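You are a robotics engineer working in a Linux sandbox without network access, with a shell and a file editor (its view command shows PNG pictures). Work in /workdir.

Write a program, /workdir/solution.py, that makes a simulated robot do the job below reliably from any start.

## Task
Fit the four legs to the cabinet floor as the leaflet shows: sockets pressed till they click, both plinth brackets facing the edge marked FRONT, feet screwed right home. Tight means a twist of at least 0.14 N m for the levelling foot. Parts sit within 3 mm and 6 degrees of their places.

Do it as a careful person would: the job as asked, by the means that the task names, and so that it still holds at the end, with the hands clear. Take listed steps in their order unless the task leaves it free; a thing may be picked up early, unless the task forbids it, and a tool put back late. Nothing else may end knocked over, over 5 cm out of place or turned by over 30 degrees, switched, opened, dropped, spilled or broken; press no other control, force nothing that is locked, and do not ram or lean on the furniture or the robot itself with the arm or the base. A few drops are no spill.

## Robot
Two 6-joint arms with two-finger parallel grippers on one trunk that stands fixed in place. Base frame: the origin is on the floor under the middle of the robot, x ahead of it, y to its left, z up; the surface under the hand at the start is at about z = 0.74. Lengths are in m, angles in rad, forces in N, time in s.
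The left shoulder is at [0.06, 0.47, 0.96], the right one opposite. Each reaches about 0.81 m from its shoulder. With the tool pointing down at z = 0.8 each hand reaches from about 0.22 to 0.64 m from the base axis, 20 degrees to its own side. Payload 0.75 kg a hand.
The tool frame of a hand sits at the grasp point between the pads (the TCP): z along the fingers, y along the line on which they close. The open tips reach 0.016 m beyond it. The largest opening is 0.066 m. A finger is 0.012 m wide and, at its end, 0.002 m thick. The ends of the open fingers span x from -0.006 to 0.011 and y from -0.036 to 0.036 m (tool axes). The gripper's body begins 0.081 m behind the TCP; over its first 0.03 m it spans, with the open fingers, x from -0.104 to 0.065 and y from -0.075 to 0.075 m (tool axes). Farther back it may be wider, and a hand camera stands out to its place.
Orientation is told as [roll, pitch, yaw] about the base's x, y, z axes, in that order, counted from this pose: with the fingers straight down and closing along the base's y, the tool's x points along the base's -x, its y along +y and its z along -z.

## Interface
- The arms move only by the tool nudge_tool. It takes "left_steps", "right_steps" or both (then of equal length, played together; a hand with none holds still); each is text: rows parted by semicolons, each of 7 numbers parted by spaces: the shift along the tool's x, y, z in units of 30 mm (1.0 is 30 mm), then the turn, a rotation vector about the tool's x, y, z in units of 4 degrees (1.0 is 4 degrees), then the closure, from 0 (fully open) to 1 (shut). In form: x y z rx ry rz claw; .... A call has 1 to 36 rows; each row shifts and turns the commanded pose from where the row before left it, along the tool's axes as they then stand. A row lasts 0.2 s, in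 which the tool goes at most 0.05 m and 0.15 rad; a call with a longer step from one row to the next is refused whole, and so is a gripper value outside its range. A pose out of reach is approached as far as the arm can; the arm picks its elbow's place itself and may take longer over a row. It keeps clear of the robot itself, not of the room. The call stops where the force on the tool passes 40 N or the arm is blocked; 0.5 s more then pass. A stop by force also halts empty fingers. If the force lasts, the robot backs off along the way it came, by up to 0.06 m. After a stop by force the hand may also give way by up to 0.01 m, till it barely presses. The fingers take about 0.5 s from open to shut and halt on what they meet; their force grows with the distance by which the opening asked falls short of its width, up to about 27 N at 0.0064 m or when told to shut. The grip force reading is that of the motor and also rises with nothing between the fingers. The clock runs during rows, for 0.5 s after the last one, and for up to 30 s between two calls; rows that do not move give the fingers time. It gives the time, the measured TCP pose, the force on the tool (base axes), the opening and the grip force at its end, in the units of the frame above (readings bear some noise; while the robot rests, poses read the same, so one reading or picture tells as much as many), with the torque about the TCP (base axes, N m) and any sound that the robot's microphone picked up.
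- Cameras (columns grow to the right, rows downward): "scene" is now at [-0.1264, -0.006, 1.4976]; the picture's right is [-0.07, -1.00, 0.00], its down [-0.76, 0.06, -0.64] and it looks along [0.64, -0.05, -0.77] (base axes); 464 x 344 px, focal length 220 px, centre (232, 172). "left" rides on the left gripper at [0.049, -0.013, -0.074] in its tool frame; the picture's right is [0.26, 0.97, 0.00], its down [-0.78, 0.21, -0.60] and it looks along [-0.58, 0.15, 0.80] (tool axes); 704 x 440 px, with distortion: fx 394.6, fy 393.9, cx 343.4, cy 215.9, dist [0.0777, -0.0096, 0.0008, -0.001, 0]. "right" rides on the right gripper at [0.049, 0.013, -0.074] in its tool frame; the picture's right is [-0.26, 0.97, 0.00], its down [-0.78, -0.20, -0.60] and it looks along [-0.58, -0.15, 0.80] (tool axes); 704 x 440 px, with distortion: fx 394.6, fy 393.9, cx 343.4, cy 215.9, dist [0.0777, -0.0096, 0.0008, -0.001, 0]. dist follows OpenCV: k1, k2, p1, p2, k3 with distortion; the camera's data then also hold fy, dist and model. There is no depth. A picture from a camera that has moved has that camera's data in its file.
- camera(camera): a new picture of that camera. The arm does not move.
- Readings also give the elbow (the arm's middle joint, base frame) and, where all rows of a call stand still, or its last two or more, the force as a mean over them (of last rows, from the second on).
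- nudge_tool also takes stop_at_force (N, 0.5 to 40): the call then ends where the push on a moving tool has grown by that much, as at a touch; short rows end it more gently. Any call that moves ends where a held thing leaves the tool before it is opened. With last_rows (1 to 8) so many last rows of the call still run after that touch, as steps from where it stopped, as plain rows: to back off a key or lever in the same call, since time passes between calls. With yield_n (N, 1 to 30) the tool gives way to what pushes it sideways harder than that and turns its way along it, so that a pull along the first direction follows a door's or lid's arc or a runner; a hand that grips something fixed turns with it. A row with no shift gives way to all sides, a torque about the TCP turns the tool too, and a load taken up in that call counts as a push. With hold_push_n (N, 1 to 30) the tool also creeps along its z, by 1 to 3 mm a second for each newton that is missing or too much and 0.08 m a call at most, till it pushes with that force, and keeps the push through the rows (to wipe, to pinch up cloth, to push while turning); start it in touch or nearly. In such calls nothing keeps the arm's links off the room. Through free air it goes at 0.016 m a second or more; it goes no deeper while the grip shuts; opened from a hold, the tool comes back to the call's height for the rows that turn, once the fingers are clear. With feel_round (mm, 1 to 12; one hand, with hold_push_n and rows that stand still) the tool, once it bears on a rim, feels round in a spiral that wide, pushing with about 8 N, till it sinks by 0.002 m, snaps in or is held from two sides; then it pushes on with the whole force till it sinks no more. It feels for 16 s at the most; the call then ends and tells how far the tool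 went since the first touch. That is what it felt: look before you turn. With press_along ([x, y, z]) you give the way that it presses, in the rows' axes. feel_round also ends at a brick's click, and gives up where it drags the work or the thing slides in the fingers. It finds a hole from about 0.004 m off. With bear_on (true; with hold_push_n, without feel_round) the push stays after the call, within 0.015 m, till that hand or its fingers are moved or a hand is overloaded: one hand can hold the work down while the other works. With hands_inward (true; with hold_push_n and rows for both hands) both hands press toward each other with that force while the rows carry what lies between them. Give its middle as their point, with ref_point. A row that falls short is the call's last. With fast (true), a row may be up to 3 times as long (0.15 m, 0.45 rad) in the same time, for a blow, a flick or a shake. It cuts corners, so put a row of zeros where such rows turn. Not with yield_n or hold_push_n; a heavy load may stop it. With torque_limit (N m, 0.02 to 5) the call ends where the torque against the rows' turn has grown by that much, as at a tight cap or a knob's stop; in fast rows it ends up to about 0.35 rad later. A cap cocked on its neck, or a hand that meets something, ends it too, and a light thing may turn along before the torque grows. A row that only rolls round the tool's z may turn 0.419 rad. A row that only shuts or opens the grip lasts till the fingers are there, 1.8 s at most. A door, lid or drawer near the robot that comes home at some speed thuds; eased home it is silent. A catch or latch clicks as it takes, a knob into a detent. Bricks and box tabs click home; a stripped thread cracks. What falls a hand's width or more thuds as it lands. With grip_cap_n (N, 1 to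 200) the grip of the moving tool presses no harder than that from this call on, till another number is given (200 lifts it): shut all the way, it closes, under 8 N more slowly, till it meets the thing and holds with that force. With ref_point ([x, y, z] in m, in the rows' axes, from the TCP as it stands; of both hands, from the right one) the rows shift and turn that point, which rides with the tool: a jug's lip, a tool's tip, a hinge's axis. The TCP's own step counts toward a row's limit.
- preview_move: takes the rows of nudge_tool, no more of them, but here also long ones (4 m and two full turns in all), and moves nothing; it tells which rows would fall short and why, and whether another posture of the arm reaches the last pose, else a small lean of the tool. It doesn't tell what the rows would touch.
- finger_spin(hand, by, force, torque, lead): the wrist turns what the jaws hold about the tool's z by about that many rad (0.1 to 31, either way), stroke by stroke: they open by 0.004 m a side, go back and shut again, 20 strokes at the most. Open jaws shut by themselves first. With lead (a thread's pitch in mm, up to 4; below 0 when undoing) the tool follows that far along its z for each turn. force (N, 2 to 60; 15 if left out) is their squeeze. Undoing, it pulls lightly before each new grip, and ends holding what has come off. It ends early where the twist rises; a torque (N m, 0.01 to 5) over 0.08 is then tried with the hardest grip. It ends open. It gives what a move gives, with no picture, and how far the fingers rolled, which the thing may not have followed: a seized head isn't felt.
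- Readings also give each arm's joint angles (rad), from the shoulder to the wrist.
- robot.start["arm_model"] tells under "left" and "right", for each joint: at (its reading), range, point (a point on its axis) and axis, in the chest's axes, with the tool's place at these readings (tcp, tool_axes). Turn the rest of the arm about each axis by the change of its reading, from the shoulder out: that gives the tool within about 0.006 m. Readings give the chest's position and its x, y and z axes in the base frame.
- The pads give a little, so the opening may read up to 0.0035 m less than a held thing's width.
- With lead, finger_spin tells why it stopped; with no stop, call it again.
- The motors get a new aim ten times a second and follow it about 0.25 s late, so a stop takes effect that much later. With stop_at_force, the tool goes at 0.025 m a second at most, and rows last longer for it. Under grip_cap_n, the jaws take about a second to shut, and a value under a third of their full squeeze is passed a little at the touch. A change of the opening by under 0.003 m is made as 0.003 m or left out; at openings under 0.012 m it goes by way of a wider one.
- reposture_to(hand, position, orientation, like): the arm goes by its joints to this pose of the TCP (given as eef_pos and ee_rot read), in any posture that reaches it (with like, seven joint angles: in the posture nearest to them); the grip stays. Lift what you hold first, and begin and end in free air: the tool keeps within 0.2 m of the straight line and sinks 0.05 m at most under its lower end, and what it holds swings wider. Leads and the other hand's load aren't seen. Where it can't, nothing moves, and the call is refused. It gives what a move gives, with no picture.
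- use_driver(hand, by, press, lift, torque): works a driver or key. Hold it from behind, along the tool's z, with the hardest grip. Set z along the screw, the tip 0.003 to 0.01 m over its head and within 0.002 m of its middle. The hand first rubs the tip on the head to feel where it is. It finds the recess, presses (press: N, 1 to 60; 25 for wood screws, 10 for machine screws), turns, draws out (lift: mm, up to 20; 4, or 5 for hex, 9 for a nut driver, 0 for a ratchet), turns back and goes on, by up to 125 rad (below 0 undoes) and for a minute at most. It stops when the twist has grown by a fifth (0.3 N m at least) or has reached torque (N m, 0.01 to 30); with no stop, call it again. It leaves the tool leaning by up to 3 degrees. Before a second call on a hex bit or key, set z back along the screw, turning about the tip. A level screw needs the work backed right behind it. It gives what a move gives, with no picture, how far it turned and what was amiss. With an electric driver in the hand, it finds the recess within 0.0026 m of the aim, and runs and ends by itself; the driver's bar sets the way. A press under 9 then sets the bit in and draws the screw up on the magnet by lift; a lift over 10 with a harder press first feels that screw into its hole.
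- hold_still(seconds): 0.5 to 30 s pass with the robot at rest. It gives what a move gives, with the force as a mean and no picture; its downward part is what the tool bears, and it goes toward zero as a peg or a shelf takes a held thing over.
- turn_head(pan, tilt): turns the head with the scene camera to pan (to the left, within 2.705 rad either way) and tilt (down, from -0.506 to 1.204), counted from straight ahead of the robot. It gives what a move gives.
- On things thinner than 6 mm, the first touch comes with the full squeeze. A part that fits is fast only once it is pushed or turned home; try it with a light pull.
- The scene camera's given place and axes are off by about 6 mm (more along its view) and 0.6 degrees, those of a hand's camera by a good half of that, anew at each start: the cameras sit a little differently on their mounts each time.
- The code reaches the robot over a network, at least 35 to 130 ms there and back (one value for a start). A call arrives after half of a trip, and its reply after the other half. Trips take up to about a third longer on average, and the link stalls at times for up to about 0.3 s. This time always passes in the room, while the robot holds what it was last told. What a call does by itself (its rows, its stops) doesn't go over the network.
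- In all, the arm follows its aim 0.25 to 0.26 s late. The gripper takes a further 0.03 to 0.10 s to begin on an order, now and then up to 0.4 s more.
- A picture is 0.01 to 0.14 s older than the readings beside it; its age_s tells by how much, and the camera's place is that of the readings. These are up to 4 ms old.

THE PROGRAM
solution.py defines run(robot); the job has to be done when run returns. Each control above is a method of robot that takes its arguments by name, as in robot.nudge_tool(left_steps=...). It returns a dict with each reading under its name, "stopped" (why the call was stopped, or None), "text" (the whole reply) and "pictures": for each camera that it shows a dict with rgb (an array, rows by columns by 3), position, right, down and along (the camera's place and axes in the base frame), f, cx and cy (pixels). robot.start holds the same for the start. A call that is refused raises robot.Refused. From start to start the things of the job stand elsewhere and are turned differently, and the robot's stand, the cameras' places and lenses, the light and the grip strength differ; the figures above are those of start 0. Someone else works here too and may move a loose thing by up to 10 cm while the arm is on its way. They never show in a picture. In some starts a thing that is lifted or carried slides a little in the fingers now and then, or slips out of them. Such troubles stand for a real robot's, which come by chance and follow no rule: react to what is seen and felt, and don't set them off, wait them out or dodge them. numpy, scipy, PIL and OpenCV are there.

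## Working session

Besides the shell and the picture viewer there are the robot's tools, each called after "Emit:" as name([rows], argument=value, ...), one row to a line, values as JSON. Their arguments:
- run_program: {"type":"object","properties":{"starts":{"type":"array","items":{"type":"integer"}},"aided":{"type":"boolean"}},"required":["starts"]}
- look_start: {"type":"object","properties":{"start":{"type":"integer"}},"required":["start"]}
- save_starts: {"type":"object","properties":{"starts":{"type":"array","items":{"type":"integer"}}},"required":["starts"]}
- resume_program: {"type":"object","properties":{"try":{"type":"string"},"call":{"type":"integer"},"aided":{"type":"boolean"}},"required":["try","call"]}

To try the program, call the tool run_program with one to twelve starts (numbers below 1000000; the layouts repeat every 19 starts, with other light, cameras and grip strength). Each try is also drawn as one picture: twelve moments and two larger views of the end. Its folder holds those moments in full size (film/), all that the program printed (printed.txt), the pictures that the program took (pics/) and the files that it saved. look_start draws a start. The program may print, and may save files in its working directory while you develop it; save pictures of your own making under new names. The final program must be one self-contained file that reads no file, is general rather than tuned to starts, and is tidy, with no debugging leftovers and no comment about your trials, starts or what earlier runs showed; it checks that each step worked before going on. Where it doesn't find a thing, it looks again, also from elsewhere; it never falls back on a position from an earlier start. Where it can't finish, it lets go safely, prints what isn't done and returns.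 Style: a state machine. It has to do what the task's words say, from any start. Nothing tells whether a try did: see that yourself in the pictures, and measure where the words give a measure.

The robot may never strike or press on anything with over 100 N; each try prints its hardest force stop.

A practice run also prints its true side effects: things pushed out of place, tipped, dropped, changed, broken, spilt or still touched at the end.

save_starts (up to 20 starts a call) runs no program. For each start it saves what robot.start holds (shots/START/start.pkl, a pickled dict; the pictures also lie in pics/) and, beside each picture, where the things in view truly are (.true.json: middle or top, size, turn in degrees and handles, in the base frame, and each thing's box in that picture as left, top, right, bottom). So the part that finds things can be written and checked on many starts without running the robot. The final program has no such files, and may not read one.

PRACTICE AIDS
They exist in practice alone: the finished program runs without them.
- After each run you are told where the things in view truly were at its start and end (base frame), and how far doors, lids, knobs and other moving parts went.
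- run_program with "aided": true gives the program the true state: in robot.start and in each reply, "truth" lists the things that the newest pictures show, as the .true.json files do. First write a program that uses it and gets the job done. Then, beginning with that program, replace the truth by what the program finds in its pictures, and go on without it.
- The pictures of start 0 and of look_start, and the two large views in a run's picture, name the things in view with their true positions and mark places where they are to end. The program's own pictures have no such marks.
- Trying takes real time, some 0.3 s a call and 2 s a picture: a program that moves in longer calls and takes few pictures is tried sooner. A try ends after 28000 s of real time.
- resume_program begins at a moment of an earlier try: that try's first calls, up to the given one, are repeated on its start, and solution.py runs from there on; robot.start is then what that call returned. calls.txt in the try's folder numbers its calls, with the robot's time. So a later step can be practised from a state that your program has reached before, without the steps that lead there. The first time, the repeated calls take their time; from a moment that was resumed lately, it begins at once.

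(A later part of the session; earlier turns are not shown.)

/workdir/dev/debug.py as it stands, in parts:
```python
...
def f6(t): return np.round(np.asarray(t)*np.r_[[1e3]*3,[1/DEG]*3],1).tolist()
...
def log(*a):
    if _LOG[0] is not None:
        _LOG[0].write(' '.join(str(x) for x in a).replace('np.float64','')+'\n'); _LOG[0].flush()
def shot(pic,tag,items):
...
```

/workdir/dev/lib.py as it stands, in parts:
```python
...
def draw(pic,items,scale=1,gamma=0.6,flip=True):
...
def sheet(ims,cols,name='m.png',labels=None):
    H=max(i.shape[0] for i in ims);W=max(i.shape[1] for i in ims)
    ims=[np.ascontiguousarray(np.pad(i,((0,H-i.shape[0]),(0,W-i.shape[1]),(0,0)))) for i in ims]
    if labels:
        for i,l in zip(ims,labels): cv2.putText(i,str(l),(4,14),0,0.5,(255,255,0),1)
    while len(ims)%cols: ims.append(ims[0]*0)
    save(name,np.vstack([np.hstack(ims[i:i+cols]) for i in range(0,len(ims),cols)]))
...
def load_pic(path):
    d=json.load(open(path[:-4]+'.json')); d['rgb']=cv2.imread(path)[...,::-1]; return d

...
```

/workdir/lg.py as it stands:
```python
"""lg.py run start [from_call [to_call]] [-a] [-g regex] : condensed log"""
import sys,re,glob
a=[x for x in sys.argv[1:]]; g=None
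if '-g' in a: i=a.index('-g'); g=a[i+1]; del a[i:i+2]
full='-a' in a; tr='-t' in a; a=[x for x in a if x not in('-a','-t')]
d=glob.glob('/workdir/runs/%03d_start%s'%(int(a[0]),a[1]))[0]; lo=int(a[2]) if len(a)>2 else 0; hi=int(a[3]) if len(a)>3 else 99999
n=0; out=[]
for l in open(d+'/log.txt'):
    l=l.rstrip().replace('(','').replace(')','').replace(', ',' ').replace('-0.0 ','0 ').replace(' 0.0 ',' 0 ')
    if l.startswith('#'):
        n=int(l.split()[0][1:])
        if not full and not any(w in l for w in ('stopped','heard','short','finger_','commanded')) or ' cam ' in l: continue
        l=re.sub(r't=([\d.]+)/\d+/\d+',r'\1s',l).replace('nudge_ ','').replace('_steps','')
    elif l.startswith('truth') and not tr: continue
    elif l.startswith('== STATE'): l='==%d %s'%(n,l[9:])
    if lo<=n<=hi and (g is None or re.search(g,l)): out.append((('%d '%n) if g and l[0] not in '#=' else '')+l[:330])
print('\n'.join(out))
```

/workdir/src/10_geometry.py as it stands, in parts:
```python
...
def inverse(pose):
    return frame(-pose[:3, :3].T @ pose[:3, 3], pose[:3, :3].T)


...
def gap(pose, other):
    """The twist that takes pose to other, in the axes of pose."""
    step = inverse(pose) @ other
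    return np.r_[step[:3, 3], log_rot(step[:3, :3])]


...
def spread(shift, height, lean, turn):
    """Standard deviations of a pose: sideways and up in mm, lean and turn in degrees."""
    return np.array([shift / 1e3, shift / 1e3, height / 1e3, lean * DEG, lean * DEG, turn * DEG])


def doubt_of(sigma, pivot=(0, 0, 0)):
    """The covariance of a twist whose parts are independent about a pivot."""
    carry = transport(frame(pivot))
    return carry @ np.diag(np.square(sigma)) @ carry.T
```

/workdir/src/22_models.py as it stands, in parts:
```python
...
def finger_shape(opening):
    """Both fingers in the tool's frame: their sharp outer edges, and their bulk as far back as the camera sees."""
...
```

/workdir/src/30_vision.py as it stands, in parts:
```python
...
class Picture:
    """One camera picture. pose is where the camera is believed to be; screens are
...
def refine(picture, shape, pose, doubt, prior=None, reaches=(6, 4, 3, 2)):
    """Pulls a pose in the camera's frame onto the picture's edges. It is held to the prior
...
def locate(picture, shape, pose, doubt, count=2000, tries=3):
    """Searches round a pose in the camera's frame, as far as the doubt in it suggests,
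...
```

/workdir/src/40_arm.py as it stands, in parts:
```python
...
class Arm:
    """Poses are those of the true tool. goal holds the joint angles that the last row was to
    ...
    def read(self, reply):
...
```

```bash
cd /workdir && python3 lg.py 37 27 100 215 | cut -c1-220
```

```text
line_up 0 [ 0.  -0.4  0.9] 0.26
line_up 1 [ 0.6 -0.2 -1.5] 0.27
close_on [-0.6 0 1.5 -0.1 0.1 -0.2]
SETBACK the fingers did not get hold of a socket
==104 search socket left None
stock socket False 0.88 254 [0.388 0.2009 0.7462 29.4 0.0]
stock socket False 0.85 250 [0.4805 0.1635 0.7462 164.8 0.0]
rack yaw -7.6 24
==106 choose socket left None
chosen socket left 0.3 [0.4805 0.1635 0.7462 164.8 0.0] tilt 0
==106 pick socket left None
confirm socket 0.9 208 [1.0 -0.1 -2.1 0 0.2 0.2]
line_up 0 [ 0.9 -0.7  0.4] 0.31
line_up 1 [ 1.9 -0.6  1. ] 0.51
line_up 2 [ 0.5  1.1 -0.3] 0.36
close_on [-0.2 1.2 0.3 -0.2 0 -0.3]
SETBACK the fingers did not get hold of a socket
==115 search socket left None
stock socket False 0.87 254 [0.3879 0.2009 0.7462 29.4 0.0]
stock socket False 0.84 251 [0.4796 0.1633 0.7462 164.8 0.0]
rack yaw -7.6 24
==117 choose socket left None
chosen socket left 0.3 [0.4796 0.1633 0.7462 164.8 0.0] tilt 0
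==117 pick socket left None
confirm socket 0.83 196 [0.9 0.1 -1.7 0 0.1 0.2]
line_up 0 [ 1.7 -0.3 -0. ] 0.23
line_up 1 [ 2.9 -1.7  2.9] 0.83
line_up 2 [ 0.3 -0.2  0.4] 0.03
close_on [-0.3 -0.1 -0.4 0 0 0.0]
SETBACK the fingers did not get hold of a socket
==126 search socket left None
stock socket False 0.88 255 [0.3876 0.2009 0.7462 29.4 0.0]
stock socket False 0.83 249 [0.4786 0.1614 0.7462 164.7 0.0]
rack yaw -7.6 24
==128 choose socket left None
chosen socket left 0.3 [0.4786 0.1614 0.7462 164.7 0.0] tilt 0
==128 pick socket left None
confirm socket 0.88 207 [0.5 -0.1 -1.7 0 0.2 0.1]
line_up 0 [ 0.1  0.3 -0.2] 0.14
line_up 1 [ 0.1 -0.4  0.3] 0.41
close_on [-0.2 -0.3 -0.2 0.2 0.1 0.3]
SETBACK the fingers did not get hold of a socket
==136 search socket left None
stock socket False 0.88 255 [0.3878 0.2008 0.7462 29.4 0.0]
stock socket False 0.83 248 [0.4787 0.1591 0.7462 164.0 0.0]
rack yaw -7.6 24
==138 choose socket left None
chosen socket left 0.3 [0.4787 0.1591 0.7462 164.0 0.0] tilt 0
==138 pick socket left None
confirm socket 0.89 208 [0.8 -0.1 -1.7 0 0.2 0.1]
line_up 0 [ 0.5 -0.8 -0.4] 0.42
line_up 1 [-0.3  0.4 -1.4] 0.32
close_on [0.4 0.3 1.5 0 0.3 0.1]
SETBACK the fingers did not get hold of a socket
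==146 search socket left None
stock socket False 0.88 246 [0.388 0.201 0.7462 29.4 0.0]
stock socket False 0.83 251 [0.4787 0.1575 0.7462 163.7 0.0]
rack yaw -7.6 24
==148 choose socket left None
chosen socket left 0.3 [0.4787 0.1575 0.7462 163.7 0.0] tilt 0
==148 pick socket left None
confirm socket 0.85 198 [1.0 -0.1 -1.7 -0.1 0.2 0.2]
line_up 0 [ 0.6 -1.3  0.5] 0.59
line_up 1 [-0.4  0.5 -0.4] 0.35
close_on [0.4 0.4 0.5 0 0.3 0.0]
SETBACK the fingers did not get hold of a socket
==156 search socket left None
stock socket False 0.89 239 [0.3879 0.2007 0.7462 29.4 0.0]
stock socket False 0.83 251 [0.4785 0.1562 0.7462 163.3 0.0]
rack yaw -7.6 24
==158 choose socket left None
chosen socket left 0.3 [0.4785 0.1562 0.7462 163.3 0.0] tilt 0
==158 pick socket left None
confirm socket 0.91 209 [0.8 -0.2 -1.8 0 0.2 0.1]
line_up 0 [ 0.3 -0.8  0.5] 0.36
line_up 1 [ 2.6 -1.3  2.1] 0.41
line_up 2 [ 1.5 -0.4 -1. ] 0.29
close_on [-1.5 0 1.0 0 -0.3 0.0]
SETBACK the fingers did not get hold of a socket
==167 search socket left None
stock socket False 0.89 237 [0.388 0.2006 0.7462 29.4 0.0]
stock socket False 0.83 250 [0.4776 0.155 0.7462 162.7 0.0]
rack yaw -7.6 24
==169 choose socket left None
chosen socket left 0.3 [0.4776 0.155 0.7462 162.7 0.0] tilt 0
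==169 pick socket left None
confirm socket 0.88 203 [1.3 -0.2 -1.9 0 0.2 0.0]
line_up 0 [-0.  -1.4 -0. ] 0.41
line_up 1 [ 2.5 -2.2  3.4] 0.66
line_up 2 [ 0.1 -0.  -1.2] 0.5
close_on [0 0 1.2 0.2 -0.4 0.1]
SETBACK the fingers did not get hold of a socket
==178 search socket left None
stock socket False 0.88 237 [0.388 0.2007 0.7462 29.4 0.0]
stock socket False 0.8 233 [0.4758 0.1547 0.7462 162.6 0.0]
rack yaw -7.6 24
==180 choose socket left None
chosen socket left 0.3 [0.4758 0.1547 0.7462 162.6 0.0] tilt 0
==180 pick socket left None
confirm socket 0.85 191 [1.1 -0.3 -1.4 0 0.1 -0.0]
line_up 0 [ 0.9 -0.5 -0.8] 0.19
line_up 1 [ 3.3 -2.5  3.1] 0.83
line_up 2 [ 1.   0.7 -0.3] 0.35
close_on [-0.7 1.0 0.3 -0.1 -0.3 0.1]
SETBACK the fingers did not get hold of a socket
==189 search socket left None
stock socket False 0.88 239 [0.3879 0.2007 0.7462 29.4 0.0]
stock socket False 0.82 238 [0.4755 0.154 0.7462 162.4 0.0]
rack yaw -7.6 24
==191 choose socket left None
chosen socket left 0.3 [0.4755 0.154 0.7462 162.4 0.0] tilt 0
==191 pick socket left None
confirm socket 0.87 201 [0.9 -0.1 -1.8 0 0.2 0.0]
line_up 0 [ 0.8 -0.4  1.4] 0.35
line_up 1 [ 1.6 -0.5  1. ] 0.09
close_on [-1.7 0.1 -1.0 0 -0.1 -0.0]
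SETBACK the fingers did not get hold of a socket
==199 search socket left None
stock socket False 0.89 240 [0.3881 0.2009 0.7462 29.4 0.0]
stock socket False 0.81 237 [0.4751 0.1532 0.7462 162.0 0.0]
rack yaw -7.6 24
==201 choose socket left None
chosen socket left 0.3 [0.4751 0.1532 0.7462 162.0 0.0] tilt 0
==201 pick socket left None
confirm socket 0.84 193 [1.0 0.2 -1.6 0.1 0.2 0.1]
line_up 0 [ 0.6 -0.4  0.4] 0.5
line_up 1 [ 0.7 -0.   1.6] 0.27
close_on [-0.6 0.2 -1.6 0 -0.2 0.2]
SETBACK the fingers did not get hold of a socket
==209 search socket left None
stock socket False 0.88 240 [0.388 0.2009 0.7462 29.5 0.0]
stock socket False 0.71 214 [0.4683 0.148 0.7462 170.2 0.0]
rack yaw -7.6 24
==211 choose socket left None
chosen socket left 0.3 [0.4683 0.148 0.7462 170.2 0.0] tilt 0
==211 pick socket left None
confirm socket 0.75 189 [0.9 -0.3 -1.4 0.1 0.1 -0.1]
line_up 0 [-0.2 -0.2  0. ] 0.19
```

```bash
cd /workdir && python3 lg.py 37 25 770 -a | cut -c1-260 | head -50
```

```text
#770 1282.8s left=6 [0.5096 0.1377 0.8571] [-0.8 -0.4 0.2] 0.0659
#771 1283.8s left=2 [0.5077 0.1383 0.855] [4.0 -1.7 0.2] 0.0659
line_up 0 [ 0.2  1.1 -2. ] 0.22
#772 1292.2s finger hand=left by=2 force=15 torque=0.25 lead=3.0 [0.5087 0.1377 0.8586] [-2.1 1.8 0.1] 0.0659 fingers rolled: 2.007 strokes: 2
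spun [-1.2 0.1 -3.6 -0.1 0.2 114.2]
#773 1293.2s left=2 grip_cap_n=200 [0.5087 0.1376 0.8586] [-2.9 0.9 -0.1] 0.0659
#774 1295.1s left=6 [0.5083 0.1373 0.8595] [-2.4 1.8 -0.3] 0.0659
#775 1296.1s left=2 [0.5083 0.1373 0.8594] [-0.4 0.1 1.0] 0.0659
line_up 0 [0.8 0.1 2.4] 0.18
#776 1310.7s finger hand=left by=2 force=15 torque=0.25 lead=3.0 [0.508 0.1374 0.8596] [-2.1 1.6 0.2] 0.0658 fingers rolled: 0.663 strokes: 2 stopped: the twist at the wrist rose to the torque asked for
spun [-0.5 0.3 -4.6 0 0.2 19.9]
#777 1311.7s left=2 grip_cap_n=200 [0.508 0.1374 0.8597] [-2.9 1.5 1.1] 0.0658
#778 1312.7s left=2 [0.5088 0.1369 0.8594] [0.7 -0.9 0.3] 0.0658
#779 1313.6s left=2 [0.5084 0.1372 0.8593] [0.3 -0.5 -0.3] 0.0658
line_up 0 [ 0.9 -0.1  2.3] 0.1
#780 1326.4s finger hand=left by=2 force=15 torque=0.25 lead=3.0 [0.5074 0.1378 0.8568] [-1.4 1.6 -0.7] 0.065 fingers rolled: 0.087 strokes: 2 stopped: the twist at the wrist rose to the torque asked for
spun [0.3 0.4 -1.8 0.1 0.3 8.0]
#781 1327.4s left=2 grip_cap_n=200 [0.5075 0.1378 0.8569] [-0.9 1.6 -0.1] 0.065
#782 1328.4s left=2 grip_cap_n=200 [0.5075 0.1377 0.8569] [-1.5 2.1 0.2] 0.065
#783 1329.5s left=3 [0.5062 0.1388 0.8771] [-0.3 -0.1 -2.0] 0.065
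==783 inspect foot left 1 1
#784 1332.8s left=13 [0.437 0.1373 0.9134] [3.1 -3.4 -0.3] 0.065
sight left 1.0 69 [-0.1 -0.1 0 0.0 0 0.0]
side foot 0.87 134 [-1.4 2.1 1.0 0 -0.1 0.0]
==785 choose foot left 1 1
==785 return_floor None left 1 1
#786 1336.3s left=13 [0.2758 0.3585 0.9853] [1.7 -1.4 1.0] 0.065
#787 1339.3s right=12 [0.216 -0.1091 0.9515] [-1.0 -3.4 -0.1] 0.0655
sight right 1.0 187 [-0.3 0.4 0.2 0 0 0.0]
#789 1342.7s right=12 [0.2659 0.0105 0.8021] [0.6 0.4 1.0] 0.0655
#790 1343.7s right=2 [0.2634 0.002 0.7811] [2.1 0.8 1.9] 0.0655
line_up 0 [ 1.6 -1.8  0.7] 0.57
#791 1344.7s right=2 [0.2618 0.0037 0.7705] [-0.1 0.3 1.8] 0.0655
line_up 1 [0.  0.1 0.1] 0.27
#792 1345.7s right=2 [0.2619 0.003 0.7637] [0.2 -0.9 1.4] 0.0655
line_up 2 [ 0.1 -0.6 -0.7] 0.18
#793 1350.2s right=22 [0.3417 0.0041 0.7588] [-2.1 -3.0 7.8] 0.0643 stopped in row 20 right hand: the force on the tool passed its limit at 47 N the readings are from after the stop; the commanded pose is now the measured one
#794 1351.5s right=4 [0.3306 0.0075 0.8088] [-0.6 0.4 -1.0] 0.0655
==794 square_brackets None left 1 1
#795 1355.6s right=17 [0.2858 -0.3567 0.9873] [2.4 1.1 0.5] 0.0655
#796 1358.6s left=12 [0.3288 0.1409 0.8488] [-0.1 1.6 1.7] 0.065
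sight left 1.0 128 [-1.9 -0.9 0.2 0.5 0 1.6]
side bracket 0.73 73 [2.4 0.2 -1.2 0.1 -0.1 7.5]
#798 1360.1s left=2 grip_cap_n=200 [0.329 0.14 0.8487] [0.1 -0.3 1.4] 0.0339
#799 1361.3s left=3 [0.3361 0.1395 0.8184] [0.9 -0.3 1.1] 0.0339
#800 1362.2s left=2 [0.3445 0.1437 0.8162] [-1.0 2.2 1.5] 0.0339
#801 1363.2s left=2 [0.3518 0.1402 0.8172] [-1.5 2.3 0.1] 0.0339
#802 1365.0s left=6 [0.3665 0.14 0.8166] [-2.3 1.8 1.0] 0.0339
squared [-0.4 -1.8 1.2 0.4 0.4 0.2] [-2.3  1.8  1. ]
#803 1366.4s left=4 [0.3475 0.1373 0.8214] [1.2 -1.4 -1.0] 0.0339
```

```bash
cd /workdir && python3 lg.py 37 27 95 104 -a | cut -c1-200; echo; for s in 28 30 34; do python3 lg.py 37 $s -a | grep -B4 "did not get hold" | cut -c1-200; done
```

```text
#95 178.5s left=23 [0.4004 0.2846 0.9512] [3.3 -1.9 -0.2] 0.0659
stock socket False 0.85 239 [0.4998 0.299 0.7462 3.4 0.0]
rack yaw -7.6 24
==96 choose socket left None
chosen socket left 0.3 [0.4796 0.1661 0.7462 165.4 0.0] tilt 0
==96 pick socket left None
#97 182.2s left=12 [0.4714 0.1706 0.7988] [-0.4 0 0.7] 0.0659
confirm socket 0.91 217 [0.3 0.2 -2.0 -0.2 0.3 -0.2]
#99 183.4s left=2 [0.4806 0.1683 0.7817] [-3.8 3.8 0.9] 0.0659
#100 184.5s left=2 [0.4849 0.1667 0.7762] [-2.9 1.7 0.7] 0.0659
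line_up 0 [ 0.  -0.4  0.9] 0.26
#101 185.5s left=2 [0.4855 0.1669 0.7688] [-4.2 2.0 1.4] 0.0659
line_up 1 [ 0.6 -0.2 -1.5] 0.27
close_on [-0.6 0 1.5 -0.1 0.1 -0.2]
#102 187.2s left=2 grip_cap_n=200 [0.4861 0.1665 0.7686] [-1.0 1.4 3.7] 0.0549
#103 188.5s left=2 grip_cap_n=200 [0.4859 0.1675 0.7689] [-3.8 1.3 0.3] 0.0659
#104 189.9s left=4 [0.4855 0.1682 0.8183] [-0.8 -0.4 -2.6] 0.0659
SETBACK the fingers did not get hold of a socket
==104 search socket left None

close_on [0.7 0.7 0.2 -0.2 0.5 0.1]
#369 563.9s left=2 grip_cap_n=200 [0.7165 0.2877 0.7555] [-5.5 1.1 2.3] 0.057
#370 566.0s left=2 grip_cap_n=200 [0.7159 0.2873 0.7555] [-3.3 0.8 0.9] 0.066
#371 567.4s left=4 [0.7184 0.2876 0.8032] [2.8 -0.3 -2.0] 0.066
SETBACK the fingers did not get hold of a bracket
--
line_up 4 [ 2.7 -4.8  8.1] 0.88
close_on [-7.1 -4.9 -4.4 0.5 -0.8 0.0]
#424 645.2s left=2 grip_cap_n=200 [0.7347 0.2932 0.7637] [-0.5 -2.6 12.0] 0.066
#425 646.6s left=4 [0.7307 0.3141 0.7881] [5.8 -1.2 -2.2] 0.0656
SETBACK the fingers did not get hold of a bracket
--
close_on [0.2 1.4 0.7 0.1 0.2 -0.1]
#434 660.3s left=2 grip_cap_n=200 [0.7351 0.3123 0.7549] [-1.7 1.7 2.6] 0.0356
#435 661.5s left=2 grip_cap_n=200 [0.7345 0.3084 0.7552] [-0.9 0.6 2.5] 0.0658
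#436 662.8s left=4 [0.7335 0.3087 0.8036] [6.6 -2.0 -2.0] 0.0658
SETBACK the fingers did not get hold of a bracket
#181 286.4s right=3 [0.3151 0.0077 0.8078] [-2.4 -4.2 0.4] 0.0659
close_on [3.6 6.4 -10.6 -0.9 0.6 -0.2]
#182 287.4s right=2 grip_cap_n=200 [0.3151 0.008 0.8079] [-2.3 -3.6 0.4] 0.0659
#183 288.8s right=4 [0.3183 0.009 0.8587] [1.3 1.1 -1.9] 0.0659
SETBACK the fingers did not get hold of a socket
--
#218 352.1s right=3 [0.4062 -0.2993 0.8269] [-1.4 -1.7 -0.4] 0.0659
close_on [6.9 0.6 -7.8 -0.5 1.5 -0.1]
#219 353.0s right=2 grip_cap_n=200 [0.4063 -0.2991 0.827] [-2.2 -1.8 0.1] 0.0659
#220 354.4s right=4 [0.4065 -0.3001 0.8773] [-1.1 0.1 -2.1] 0.0659
SETBACK the fingers did not get hold of a tube
close_on [-0.2 -1.5 0.2 0.4 0.1 -0.4]
#405 634.2s left=2 grip_cap_n=200 [0.6676 0.2275 0.7614] [1.6 -2.3 4.9] 0.0534
#406 636.3s left=2 grip_cap_n=200 [0.6669 0.2284 0.7613] [-4.9 2.1 -0.3] 0.0659
#407 637.8s left=4 [0.6659 0.2288 0.808] [5.9 -4.9 -1.4] 0.0659
SETBACK the fingers did not get hold of a bracket
--
line_up 4 [ 3.4 -1.6  5.1] 0.91
close_on [-4.6 -2.6 -3.2 0.6 -0.6 -0.4]
#418 654.5s left=2 grip_cap_n=200 [0.6721 0.2348 0.7669] [0.2 -0.2 10.5] 0.0659
#419 655.9s left=4 [0.6658 0.2382 0.8002] [6.8 -3.3 -1.2] 0.0659
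SETBACK the fingers did not get hold of a bracket
```

```bash
cd /workdir && python3 lg.py 37 25 793 -a | cut -c1-260 | tail -22; python3 lg.py 37 25 -g 'drawn|work place'; for s in 25 26 28 30 31 32 33 34 35 36; do python3 lg.py 37 $s -a | grep -A12 return_floor | grep -E "right=[12][0-9] |left=[12][0-9] " | tail -1 | cut -c1-120; done
```

```text
squared [-0.4 -1.8 1.2 0.4 0.4 0.2] [-2.3  1.8  1. ]
#803 1366.4s left=4 [0.3475 0.1373 0.8214] [1.2 -1.4 -1.0] 0.0339
#804 1367.5s left=2 grip_cap_n=200 [0.3469 0.1376 0.8216] [1.7 -2.7 -2.0] 0.0659
#805 1370.0s left=9 [0.3302 0.1407 0.8578] [0.0 0.5 1.2] 0.0659
sight left 1.0 106 [0 -0.2 -0.1 0 0.0 0.0]
side bracket 0.8 76 [2.6 -0.2 -0.9 0.2 -0.1 -0.1]
#807 1373.4s left=12 [0.2808 0.3574 0.9871] [2.0 -1.5 0.5] 0.0659
#808 1376.4s right=12 [0.329 -0.1343 0.8508] [-1.1 -2.3 0.4] 0.0655
sight right 1.0 112 [-0.6 -0.1 -0.1 -0.1 0 0.0]
side bracket 0.84 71 [2.3 -0.2 -1.3 0.2 0 -3.2]
#810 1377.9s right=2 grip_cap_n=200 [0.3295 -0.1342 0.8504] [0.7 -1.8 0.9] 0.0335
#811 1379.0s right=3 [0.3372 -0.1248 0.8198] [0.9 -0.1 1.8] 0.0335
#812 1380.0s right=2 [0.3448 -0.1323 0.8143] [-1.5 -1.6 0.8] 0.0335
#813 1381.0s right=2 [0.3522 -0.1319 0.817] [-1.9 -2.7 2.0] 0.0335
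#814 1382.8s right=6 [0.3684 -0.1277 0.8175] [-3.3 -2.5 1.3] 0.0335
squared [-1.7 1.2 1.0 0 0.3 -0.3] [-3.3 -2.5  1.3]
#815 1384.2s right=4 [0.3494 -0.1267 0.8224] [1.2 2.9 -1.9] 0.0335
#816 1385.4s right=2 grip_cap_n=200 [0.3484 -0.1283 0.8221] [1.0 1.5 -1.3] 0.0655
#817 1387.8s right=9 [0.3335 -0.1294 0.8545] [-0.7 -0.6 0.9] 0.0655
sight right 1.0 92 [-0.1 0 -0.4 0 0.0 -0.0]
side bracket 0.84 71 [2.1 -0.2 -1.0 0.3 0 -0.3]
#819 1391.1s right=12 [0.2832 -0.3564 0.989] [1.9 1.6 0.7] 0.0655
137 work place [0.42 0.   0.  ] 0.941 0 0.001
138 drawn [0.42 0 0.7574 0 0.0] [0.4248 0.0014 0.759 0 0.3]
#793 1350.2s right=22 [0.3417 0.0041 0.7588] [-2.1 -3.0 7.8] 0.0643 stopped in row 20 right hand: the force on the tool 
#921 1671.2s right=16 [0.3603 -0.0118 0.7601] [-8.5 -0.9 1.3] 0.066
#854 1471.0s left=23 [0.3937 0.024 0.7582] [-9.4 4.0 2.8] 0.066
#814 1432.4s right=18 [0.3665 0.0231 0.7632] [-6.2 -1.1 1.3] 0.066
#775 1336.9s left=13 [0.236 0.0912 0.8537] [-0.9 1.4 0.4] 0.066
#806 1373.3s right=15 [0.3361 -0.0077 0.7626] [-7.6 -3.8 3.0] 0.0659
#817 1384.7s right=18 [0.3627 0.0096 0.7593] [-6.4 -5.0 4.0] 0.066
#810 1432.6s right=15 [0.3418 -0.01 0.7602] [-8.8 -3.3 2.6] 0.0655
#791 1350.0s right=20 [0.3795 0.0002 0.7582] [-9.4 -4.0 3.4] 0.0655
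#831 1410.8s right=18 [0.3659 -0.0108 0.7586] [-8.3 -3.9 1.5] 0.066
```

```bash
cd /workdir && python3 lg.py 37 27 0 96 | grep -v -E "line_up|rack yaw" | cut -c1-160 | head -70; python3 lg.py 37 27 -a | grep -A1 "^close_on" | grep grip_cap | awk '{print $1,$NF}' | tr '\n' ' '; ls runs/037_start27 | head -30 | tr '\n' ' '
```

```text
==0 survey None None None
scene [0.91 0.53 0.4] [0.4876 -0.0551 0.7563 9.9 0.9]
scene [0.97 0.96 0.93 0.58] [0.7163 0.0132 0.7409 -6.0 0.7]
mount left 0.66 [1.1 -2.9 -4.8 0 0.1 0.1]
sight left 0.98 290 [8.2 13.4 -10.1 1.9 1.4 -1.9]
sight left 0.93 282 [0.6 2.7 0.3 0 0 0.0]
sight left 0.94 200 [4.1 -2.1 -0.3 0.5 0.1 0.1]
sight left 0.96 267 [2.3 -1.4 -0.1 -0.1 0.1 0.0]
sight left 0.95 311 [0.5 3.2 -0.3 0 -0.1 0.1]
mount right 0.91 [0.7 -0.5 7.4 -0.1 0 0.2]
sight right 0.97 314 [-9.9 -2.7 12.1 2.7 -2.4 1.8]
sight right 0.97 351 [-1.4 2.0 -1.4 0 0.1 -0.0]
sight right 0.97 225 [-0.4 -1.4 -0.1 0.5 -0.2 0.1]
sight right 0.98 284 [-0.1 -0.5 -0.7 0 0 -0.0]
sight right 0.96 245 [-0.1 1.1 0.2 0 0.2 -0.1]
==27 take_stock None None None
stock socket False 0.93 263 [0.3883 0.2012 0.7462 29.0 0.0]
stock socket False 0.82 235 [0.5017 0.2994 0.7462 3.5 0.0]
stock bracket False 0.74 137 [0.6176 0.1992 0.7352 2.8 0.0]
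stock socket False 0.8 156 [0.5204 0.1879 0.7462 163.1 0.0]
stock bracket False 0.86 153 [0.732 0.2681 0.7352 -30.4 0.0]
stock tube True 0.71 187 [0.4371 -0.3481 0.7652 0 0.0]
stock foot True 0.84 127 [0.646 -0.4599 0.7692 0 0.0]
stock foot True 0.88 136 [0.5714 -0.4493 0.7692 0 0.0]
stock tube True 0.75 179 [0.4369 -0.3473 0.7652 0 0.0]
stock tube True 0.71 157 [0.6595 -0.3767 0.7652 0 0.0]
stock foot True 0.87 133 [0.497 -0.4396 0.7692 0 0.0]
stock foot True 0.79 110 [0.4231 -0.4298 0.7692 0 0.0]
stock tube True 0.81 183 [0.6605 -0.3771 0.7652 0 0.0]
stock tube True 0.89 202 [0.5117 -0.3569 0.7652 0 0.0]
stock tube True 0.77 180 [0.5862 -0.367 0.7652 0 0.0]
==44 search None None None
stock socket False 0.71 220 [0.3944 0.3152 0.7462 139.3 0.0]
==59 choose None None None
chosen socket left 0.3 [0.5204 0.1879 0.7462 163.1 0.0] tilt 0
==59 pick socket left None
confirm socket 0.89 210 [-0.6 0.7 -1.7 -0.1 0.3 0.4]
close_on [-0.6 0 -1.3 0.2 -0.2 0.1]
SETBACK the fingers did not get hold of a socket
==67 search socket left None
stock socket False 0.77 241 [0.5225 0.1845 0.7462 163.1 0.0]
stock socket False 0.84 194 [0.3936 0.3156 0.7462 139.9 0.0]
stock bracket False 0.89 158 [0.6175 0.1992 0.7352 2.5 0.0]
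stock socket False 0.79 223 [0.5226 0.1857 0.7462 162.6 0.0]
stock socket False 0.93 224 [0.5209 0.1842 0.7462 163.0 0.0]
stock socket False 0.84 241 [0.4998 0.299 0.7462 3.5 0.0]
==73 choose socket left None
chosen socket left 0.4 [0.5209 0.1842 0.7462 163.0 0.0] tilt 0
==73 pick socket left None
confirm socket 0.9 221 [-0.9 -0.7 -1.8 -0.2 0.4 0.3]
close_on [-0.8 0.3 0.8 0.1 -0.3 0.0]
SETBACK the fingers did not get hold of a socket
==82 search socket left None
stock socket False 0.8 245 [0.5211 0.1835 0.7462 162.9 0.0]
stock bracket False 0.9 161 [0.6175 0.1989 0.7352 2.5 0.0]
stock socket False 0.89 237 [0.4997 0.2989 0.7462 3.5 0.0]
==88 choose socket left None
chosen socket left 0.4 [0.5211 0.1835 0.7462 162.9 0.0] tilt 0
==88 pick socket left None
confirm socket 0.05 20 [2.3 20.6 0.3 -0.1 -0.2 -0.6]
SETBACK a socket is not where it was
==90 search socket left None
stock socket False 0.85 234 [0.4796 0.1661 0.7462 165.4 0.0]
stock bracket False 0.88 158 [0.6179 0.1993 0.7352 2.6 0.0]
stock socket False 0.85 239 [0.4998 0.299 0.7462 3.4 0.0]
==96 choose socket left None
chosen socket left 0.3 [0.4796 0.1661 0.7462 165.4 0.0] tilt 0
==96 pick socket left None
#65 0.0549 #80 0.0549 #102 0.0549 #113 0.0549 #124 0.0549 #134 0.0549 #144 0.0549 #154 0.0549 #165 0.0549 #176 0.0549 #187 0.0549 #197 0.0549 #207 0.0545 #217 0.0549 #227 0.0551 #242 0.0394 #268 0.0389 #286 0.0389 #315 0.0389 #323 0.0389 #336 0.0549 #346 0.0549 #356 0.0549 #367 0.0549 #377 0.0473 #388 0.0549 #400 0.0549 #411 0.0549 #422 0.0549 #433 0.0549 #444 0.0549 #454 0.0549 #464 0.0549 #476 0.0549 #486 0.0549 calls.txt film film.png k029_stock.pkl k031_stock.pkl k033_stock.pkl k035_stock.pkl k038_stock.pkl k040_stock.pkl k042_stock.pkl k044_stock.pkl k046_stock.pkl k048_stock.pkl k050_stock.pkl k052_stock.pkl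 k055_stock.pkl k057_stock.pkl k059_job.pkl k059_stock.pkl k069_stock.pkl k071_stock.pkl k073_job.pkl k073_stock.pkl k084_stock.pkl k086_stock.pkl k088_job.pkl k088_stock.pkl k092_stock.pkl k094_stock.pkl k096_job.pkl 
```

```bash
cd /workdir && for s in 25 26 27 28 29 30 31 32 33 34 35 36; do echo $s $(python3 lg.py 37 $s -g '^mount'); done; ls runs/037_start27/pics | head -8; ls runs/037_start27/pics | wc -l; cat dev/lib.py
```

```text
25 5 mount left 0.95 [1.0 -0.1 -2.3 -0.2 0.2 0.4] 17 mount right 0.92 [0.4 -3.5 3.7 0.2 0.1 0.2]
26 5 mount left 0.89 [-1.2 -0.3 0.5 0.3 0.2 -0.0] 17 mount right 0.93 [-3.7 -2.4 -2.5 0.3 0.1 0.1]
27 5 mount left 0.66 [1.1 -2.9 -4.8 0 0.1 0.1] 17 mount right 0.91 [0.7 -0.5 7.4 -0.1 0 0.2]
28 5 mount left 0.89 [-2.3 -5.4 -3.8 0.1 0.3 0.1] 17 mount right 0.91 [-3.4 4.7 0.2 0 0.1 0.1]
29 5 mount left 0.91 [-1.8 -1.6 4.3 0 -0.1 -0.1] 17 mount right 0.89 [-0.3 1.1 1.4 -0.2 0 0.2]
30 5 mount left 0.91 [-1.0 0.3 -4.2 0.2 0 0.3] 17 mount right 0.95 [0.4 -2.2 -5.0 0 0 0.0]
31 5 mount left 0.95 [0.2 2.5 -0.7 0.4 0.1 -0.1] 17 mount right 0.87 [2.7 -1.7 2.8 0.2 -0.1 0.1]
32 5 mount left 0.94 [0.3 -2.0 1.1 -0.1 -0.1 0.4] 17 mount right 0.88 [-1.4 -4.5 -3.3 0 -0.1 0.1]
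33 5 mount left 0.89 [-0.3 0.4 -5.1 0 0.1 0.1] 17 mount right 0.98 [0.9 0.2 -2.0 -0.3 -0.1 0.2]
34 5 mount left 0.83 [-0.3 2.0 9.4 -0.1 0.2 0.1] 17 mount right 0.91 [-1.0 -0.1 6.0 0.2 0.2 0.2]
35 5 mount left 0.9 [-1.8 -1.3 3.2 -0.1 0.1 -0.4] 17 mount right 0.92 [-4.2 3.8 5.6 0.1 -0.1 0.3]
36 5 mount left 0.85 [4.5 -1.0 -6.5 -0.2 0.3 -0.0] 17 mount right 0.88 [-2.5 1.4 5.4 0.1 -0.1 0.1]
000_left.json
000_left.png
000_right.json
000_right.png
000_scene.json
000_scene.png
003_scene.json
003_scene.png
224
import glob, os, sys, pickle, json, time
import numpy as np, cv2
from scipy.spatial import ConvexHull
from scipy.spatial.transform import Rotation
from scipy.optimize import least_squares
np.set_printoptions(precision=4,suppress=True,linewidth=170)
for _f in sorted(glob.glob('/workdir/src/[0-9]*.py')):
    exec(compile(open(_f).read(),_f,'exec'),globals())
    if _f.endswith('10_geometry.py'): exec(open('/workdir/dev/debug.py').read(),globals())
def save(n,rgb): cv2.imwrite('/workdir/tmp/'+n,np.ascontiguousarray(rgb[...,::-1]))
def readpose(r,h): return frame(r[h+'_eef_pos'],Rotation.from_euler('xyz',r[h+'_ee_rot']).as_matrix()@TOOL_DOWN)
def draw(pic,items,scale=1,gamma=0.6,flip=True):
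    im=(255*(pic.rgb/255.)**gamma).astype(np.uint8)
    im=cv2.resize(im,None,fx=scale,fy=scale,interpolation=cv2.INTER_CUBIC)
    for shape,pose,*col in items:
        o=Outline(pic,shape,pose)
        for p,s in zip(o.pixels,o.sides):
            q=(p+0.5)*scale-0.5
            cv2.circle(im,(int(q[0]*16),int(q[1]*16)),int(12*max(1,scale/2)),col[0] if col else ((255,0,0) if s else (0,255,255)),-1,cv2.LINE_AA,4)
    return np.ascontiguousarray(im[::-1,::-1]) if flip else im
def sheet(ims,cols,name='m.png',labels=None):
    H=max(i.shape[0] for i in ims);W=max(i.shape[1] for i in ims)
    ims=[np.ascontiguousarray(np.pad(i,((0,H-i.shape[0]),(0,W-i.shape[1]),(0,0)))) for i in ims]
    if labels:
        for i,l in zip(ims,labels): cv2.putText(i,str(l),(4,14),0,0.5,(255,255,0),1)
    while len(ims)%cols: ims.append(ims[0]*0)
    save(name,np.vstack([np.hstack(ims[i:i+cols]) for i in range(0,len(ims),cols)]))
def start(i): return pickle.load(open(f'/workdir/shots/{i}/start.pkl','rb'))
def truth(i):
    th={}
    for c in ['scene','left','right']:
        for t in json.load(open(f'/workdir/shots/{i}/pics/000_{c}.true.json'))['things']:
            th[(t['name'],tuple(t['centre']))]=t
    return list(th.values())
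def calibrate(build,params,free,views,sigma,iters=4,reach=3,pri=0.003):
    """views: list of [picture, pose]; fits the free params of build(params) with a pose per view."""
    params=dict(params); p0=dict(params)
    for it in range(iters):
        shape=build(**params); alt=[build(**{**params,k:params[k]+1e-5}) for k in free]
        H=np.eye(len(free))/pri**2; g=np.array([p0[k]-params[k] for k in free])/pri**2; rs=[]
        for v in views:
            pic=v[0]; f=refine(pic,shape,v[1],doubt_of(sigma),reaches=(5,3,2) if it==0 else (3,2)); v[1]=pose=f.pose
            o=Outline(pic,shape,pose)
            if len(o.points)<8: continue
            off,w=find_edges(pic,shape.colour,o,reach)
            px,J=pose_slopes(pic,pose,o.points,o.normals)
            eye=inverse(pose)[:3,3]
            A=np.stack([np.sum((pic.pixels(moved(pose,a.samples(eye)[0][o.index]))-px)*o.normals,1)/1e-5 for a in alt],1)
            w=w/(1+(off/(0.5*reach))**2)**2
            Hjj=J.T@(J*w[:,None])+np.diag(sigma**-2.); Hja=J.T@(A*w[:,None])
            H+=A.T@(A*w[:,None])-Hja.T@np.linalg.solve(Hjj,Hja); g+=A.T@(w*off)-Hja.T@np.linalg.solve(Hjj,J.T@(w*off))
            rs.append(np.sqrt((w*off**2).sum()/w.sum()))
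        d=np.linalg.solve(H,g)
        for k,x in zip(free,d): params[k]+=x
    sd=np.sqrt(np.diag(np.linalg.inv(H)))
    print('rms %.2f'%np.mean(rs),' '.join('%s=%.2f(%.2f)'%(k,params[k]*1e3,s*1e3) for k,s in zip(free,sd)))
    return params
def load_pic(path):
    d=json.load(open(path[:-4]+'.json')); d['rgb']=cv2.imread(path)[...,::-1]; return d

def revive(d):
    p=Picture(dict(rgb=d['rgb'],f=d['focal'][0],fy=d['focal'][1],cx=d['centre'][0],cy=d['centre'][1],dist=d['dist'],position=d['pose'][:3,3],right=d['pose'][:3,0],down=d['pose'][:3,1],along=d['pose'][:3,2]))
    return p
```

```bash
cd /workdir && cat > tmp/m1.py <<'EOF'
exec(open('dev/lib.py').read())
def first(run):
    raw=open(run+'/raw.pkl','rb'); return pickle.load(raw)[2]
class R: pass
ims=[]
for s,side,n in((27,'left',5),(34,'left',5)):
    run='/workdir/runs/037_start%d'%s
    st=first(run); r=R(); r.start=st
    st['pictures']={h:load_pic(run+'/pics/000_%s.png'%h) for h in('left','right')}
    arm=Arm(r,side)
    pic=Picture(load_pic(run+'/pics/%03d_%s.png'%(n,side)))
    doubt = doubt_of(spread(3.5, 4, 0.2, 0.2))
    fit=locate(pic,finger_shape(arm.opening),inverse(arm.drawn_mount),doubt,count=5000)
    print(s,fit.match,f6(gap(arm.drawn_mount,inverse(fit.pose))))
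    for cnt,tries,sg in((20000,8,(3.5,5)),(20000,12,(4,7))):
        t=time.time(); f2=locate(pic,finger_shape(arm.opening),inverse(arm.drawn_mount),doubt_of(spread(*sg,0.2,0.2)),count=cnt,tries=tries)
        print(s,f2.match,f6(gap(arm.drawn_mount,inverse(f2.pose))),time.time()-t)
    ims+=[draw(pic,[(finger_shape(arm.opening),fit.pose)]),draw(pic,[(finger_shape(arm.opening),f2.pose)])]
sheet(ims,2)
EOF
python3 tmp/m1.py
```

```text
27 0.6577961164343705 [1.1, -2.9, -4.8, 0.0, 0.1, 0.1]
27 0.6584437624733208 [1.1, -2.9, -4.9, 0.0, 0.1, 0.1] 0.37290000915527344
27 0.7263837105914679 [2.2, -6.4, 3.9, -0.1, 0.5, -0.3] 0.3010575771331787
34 0.8297061077113479 [-0.3, 2.0, 9.4, -0.1, 0.2, 0.1]
34 0.8297632397066556 [-0.3, 2.0, 9.4, -0.1, 0.2, 0.1] 0.2873954772949219
34 0.8301470515794446 [-0.3, 2.0, 9.4, -0.1, 0.2, 0.1] 0.3189516067504883
```

View /workdir/tmp/m.png

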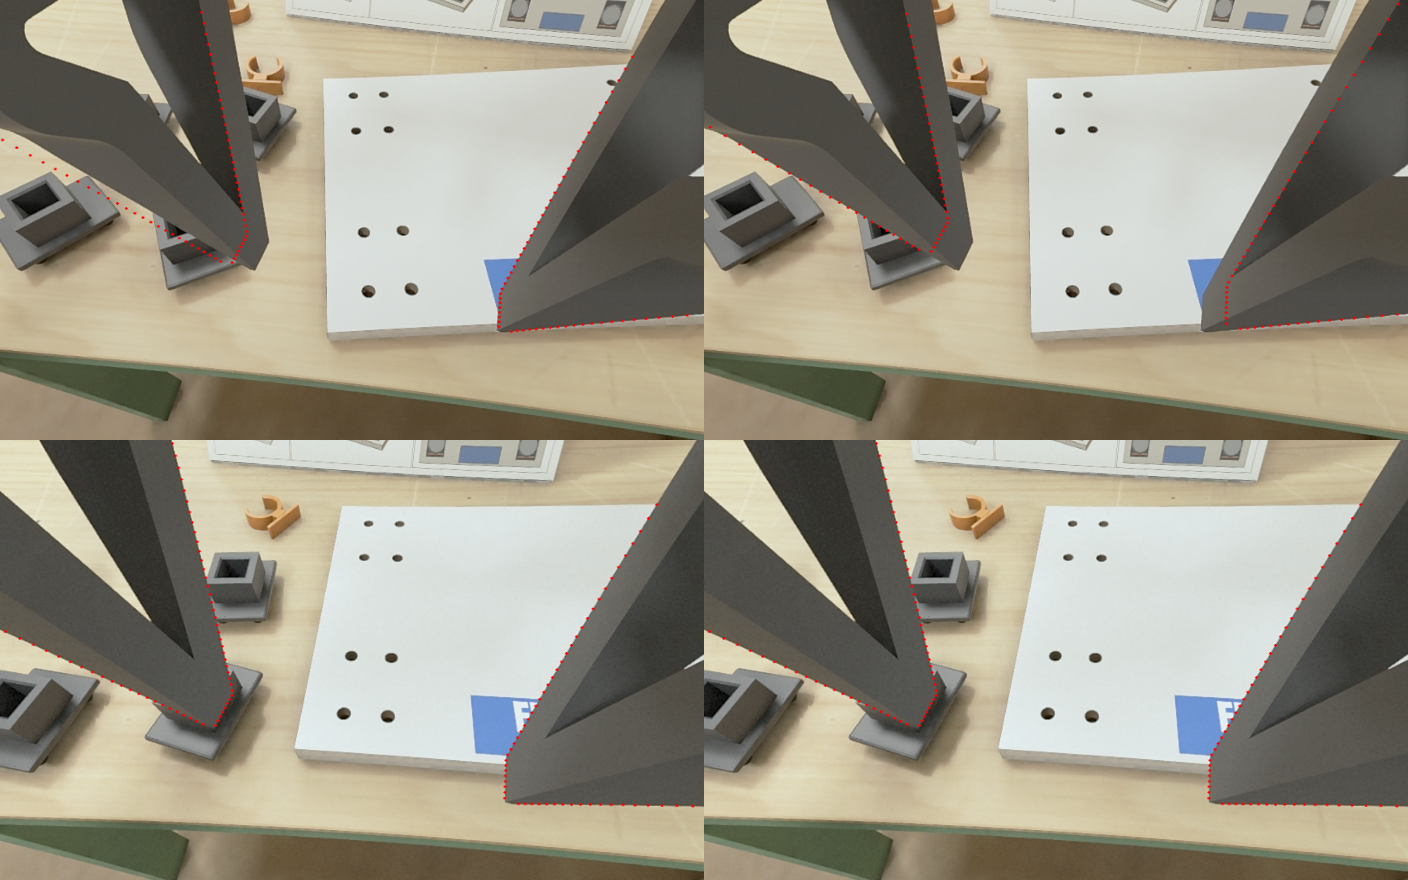

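```bash
cd /workdir && cat > tmp/m2.py <<'EOF'
exec(open('dev/lib.py').read())
def first(run):
    raw=open(run+'/raw.pkl','rb'); return pickle.load(raw)[2]
class R: pass
ims=[]
for run in sorted(glob.glob('/workdir/runs/037_start*')):
  for side in ('left','right'):
    st=first(run); r=R(); r.start=st
    st['pictures']={h:load_pic(run+'/pics/000_%s.png'%h) for h in('left','right')}
    arm=Arm(r,side)
    files=sorted(glob.glob(run+'/pics/*_%s.png'%side))[:7]
    out=[]
    for use in ([0],[0,1],[0,1,2,3,4,5,6]):
        pics=[load_pic(files[i]) for i in use]
        d=dict(pics[0]); rgb=np.max([p['rgb'] for p in pics],0)
        doubt = doubt_of(spread(3.5, 5, 0.2, 0.2))
        d['rgb']=np.maximum(rgb,0.5*np.percentile(rgb,80))
        f1=locate(Picture(d),finger_shape(arm.opening),inverse(arm.drawn_mount),doubt,count=8000)
        d['rgb']=rgb; pic=Picture(d)
        fit=refine(pic,finger_shape(arm.opening),f1.pose,doubt,inverse(arm.drawn_mount),reaches=(3,2))
        out.append('%.2f %.2f %s'%(f1.match,fit.match,f6(gap(arm.drawn_mount,inverse(fit.pose)))[:3]))
    print(run[-2:],side,' | '.join(out).replace('np.float64',''))
    if run.endswith('27') : ims+=[draw(pic,[(finger_shape(arm.opening),fit.pose)])]
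sheet(ims,2)
EOF
python3 tmp/m2.py
```

```text
25 left 0.84 0.95 [1.0, -0.1, -2.3] | 0.94 0.99 [1.0, -0.2, -2.3] | 0.99 1.00 [1.0, -0.1, -2.3]
25 right 0.83 0.92 [0.3, -3.7, 3.8] | 0.91 1.00 [0.3, -3.6, 3.8] | 0.98 1.00 [0.4, -3.6, 3.8]
26 left 0.82 0.90 [-1.3, -0.4, 0.7] | 0.89 0.96 [-1.2, -0.4, 0.6] | 0.98 0.99 [-1.3, -0.4, 0.7]
26 right 0.73 0.84 [-3.7, -2.5, -2.5] | 0.93 0.99 [-3.8, -2.5, -2.4] | 0.98 0.99 [-3.6, -2.5, -2.4]
27 left 0.90 0.94 [3.7, -0.1, -15.4] | 0.98 0.99 [3.7, -0.1, -15.5] | 0.98 0.99 [3.7, -0.1, -15.4]
27 right 0.84 0.90 [0.7, -0.5, 7.4] | 0.89 0.96 [0.7, -0.5, 7.4] | 0.97 0.99 [0.8, -0.5, 7.5]
28 left 0.91 0.96 [-2.2, -5.4, -3.6] | 0.96 0.99 [-2.3, -5.4, -3.7] | 0.99 0.99 [-2.3, -5.4, -3.6]
28 right 0.76 0.90 [-3.3, 4.8, 0.1] | 0.90 1.00 [-3.4, 4.7, 0.2] | 0.98 1.00 [-3.3, 4.7, 0.2]
29 left 0.84 0.91 [-1.8, -1.6, 4.3] | 0.93 0.99 [-1.8, -1.6, 4.3] | 0.98 1.00 [-1.7, -1.7, 4.4]
29 right 0.75 0.89 [-0.2, 1.0, 1.4] | 0.94 1.00 [-0.3, 1.1, 1.5] | 0.97 1.00 [-0.2, 1.1, 1.5]
30 left 0.86 0.93 [-1.1, 0.3, -4.2] | 0.90 0.97 [-1.0, 0.4, -4.2] | 0.99 1.00 [-1.1, 0.4, -4.2]
30 right 0.91 0.99 [0.5, -2.1, -5.0] | 0.98 1.00 [0.4, -2.1, -5.0] | 0.99 1.00 [0.5, -2.1, -4.9]
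31 left 0.83 0.94 [0.1, 2.4, -0.7] | 0.95 0.99 [0.2, 2.5, -0.6] | 0.98 0.99 [0.2, 2.4, -0.6]
31 right 0.77 0.84 [2.8, -1.8, 2.8] | 0.87 0.97 [2.7, -1.8, 2.8] | 0.98 1.00 [2.8, -1.8, 2.9]
32 left 0.88 0.95 [0.2, -2.1, 1.1] | 0.96 1.00 [0.3, -2.1, 1.1] | 0.99 1.00 [0.3, -2.1, 1.2]
32 right 0.92 0.98 [-1.3, -4.6, -3.3] | 0.96 0.99 [-1.4, -4.6, -3.3] | 0.98 0.99 [-1.2, -4.6, -3.2]
33 left 0.87 0.94 [-0.4, 0.3, -5.0] | 0.95 0.99 [-0.3, 0.3, -5.0] | 0.99 1.00 [-0.2, 0.3, -5.0]
33 right 0.84 0.91 [0.9, 0.2, -1.9] | 0.94 0.99 [0.9, 0.2, -1.9] | 0.98 1.00 [1.0, 0.1, -1.9]
34 left 0.87 0.92 [-0.3, 1.9, 9.5] | 0.88 0.94 [-0.3, 1.9, 9.5] | 0.98 0.99 [-0.3, 1.9, 9.5]
34 right 0.83 0.91 [-1.0, -0.1, 6.0] | 0.95 0.99 [-1.0, -0.0, 6.1] | 0.98 0.99 [-1.0, -0.1, 6.1]
35 left 0.83 0.90 [-1.8, -1.4, 3.3] | 0.86 0.96 [-1.8, -1.4, 3.3] | 0.98 1.00 [-1.8, -1.4, 3.3]
35 right 0.78 0.93 [-4.2, 3.7, 5.7] | 0.87 0.99 [-4.2, 3.8, 5.7] | 0.98 1.00 [-4.1, 3.7, 5.7]
36 left 0.85 0.92 [4.4, -0.9, -6.5] | 0.87 0.96 [4.4, -1.0, -6.5] | 0.99 0.99 [4.3, -1.0, -6.4]
36 right 0.90 0.97 [-2.4, 1.4, 5.4] | 0.95 1.00 [-2.5, 1.4, 5.5] | 0.98 0.99 [-2.4, 1.4, 5.5]
```

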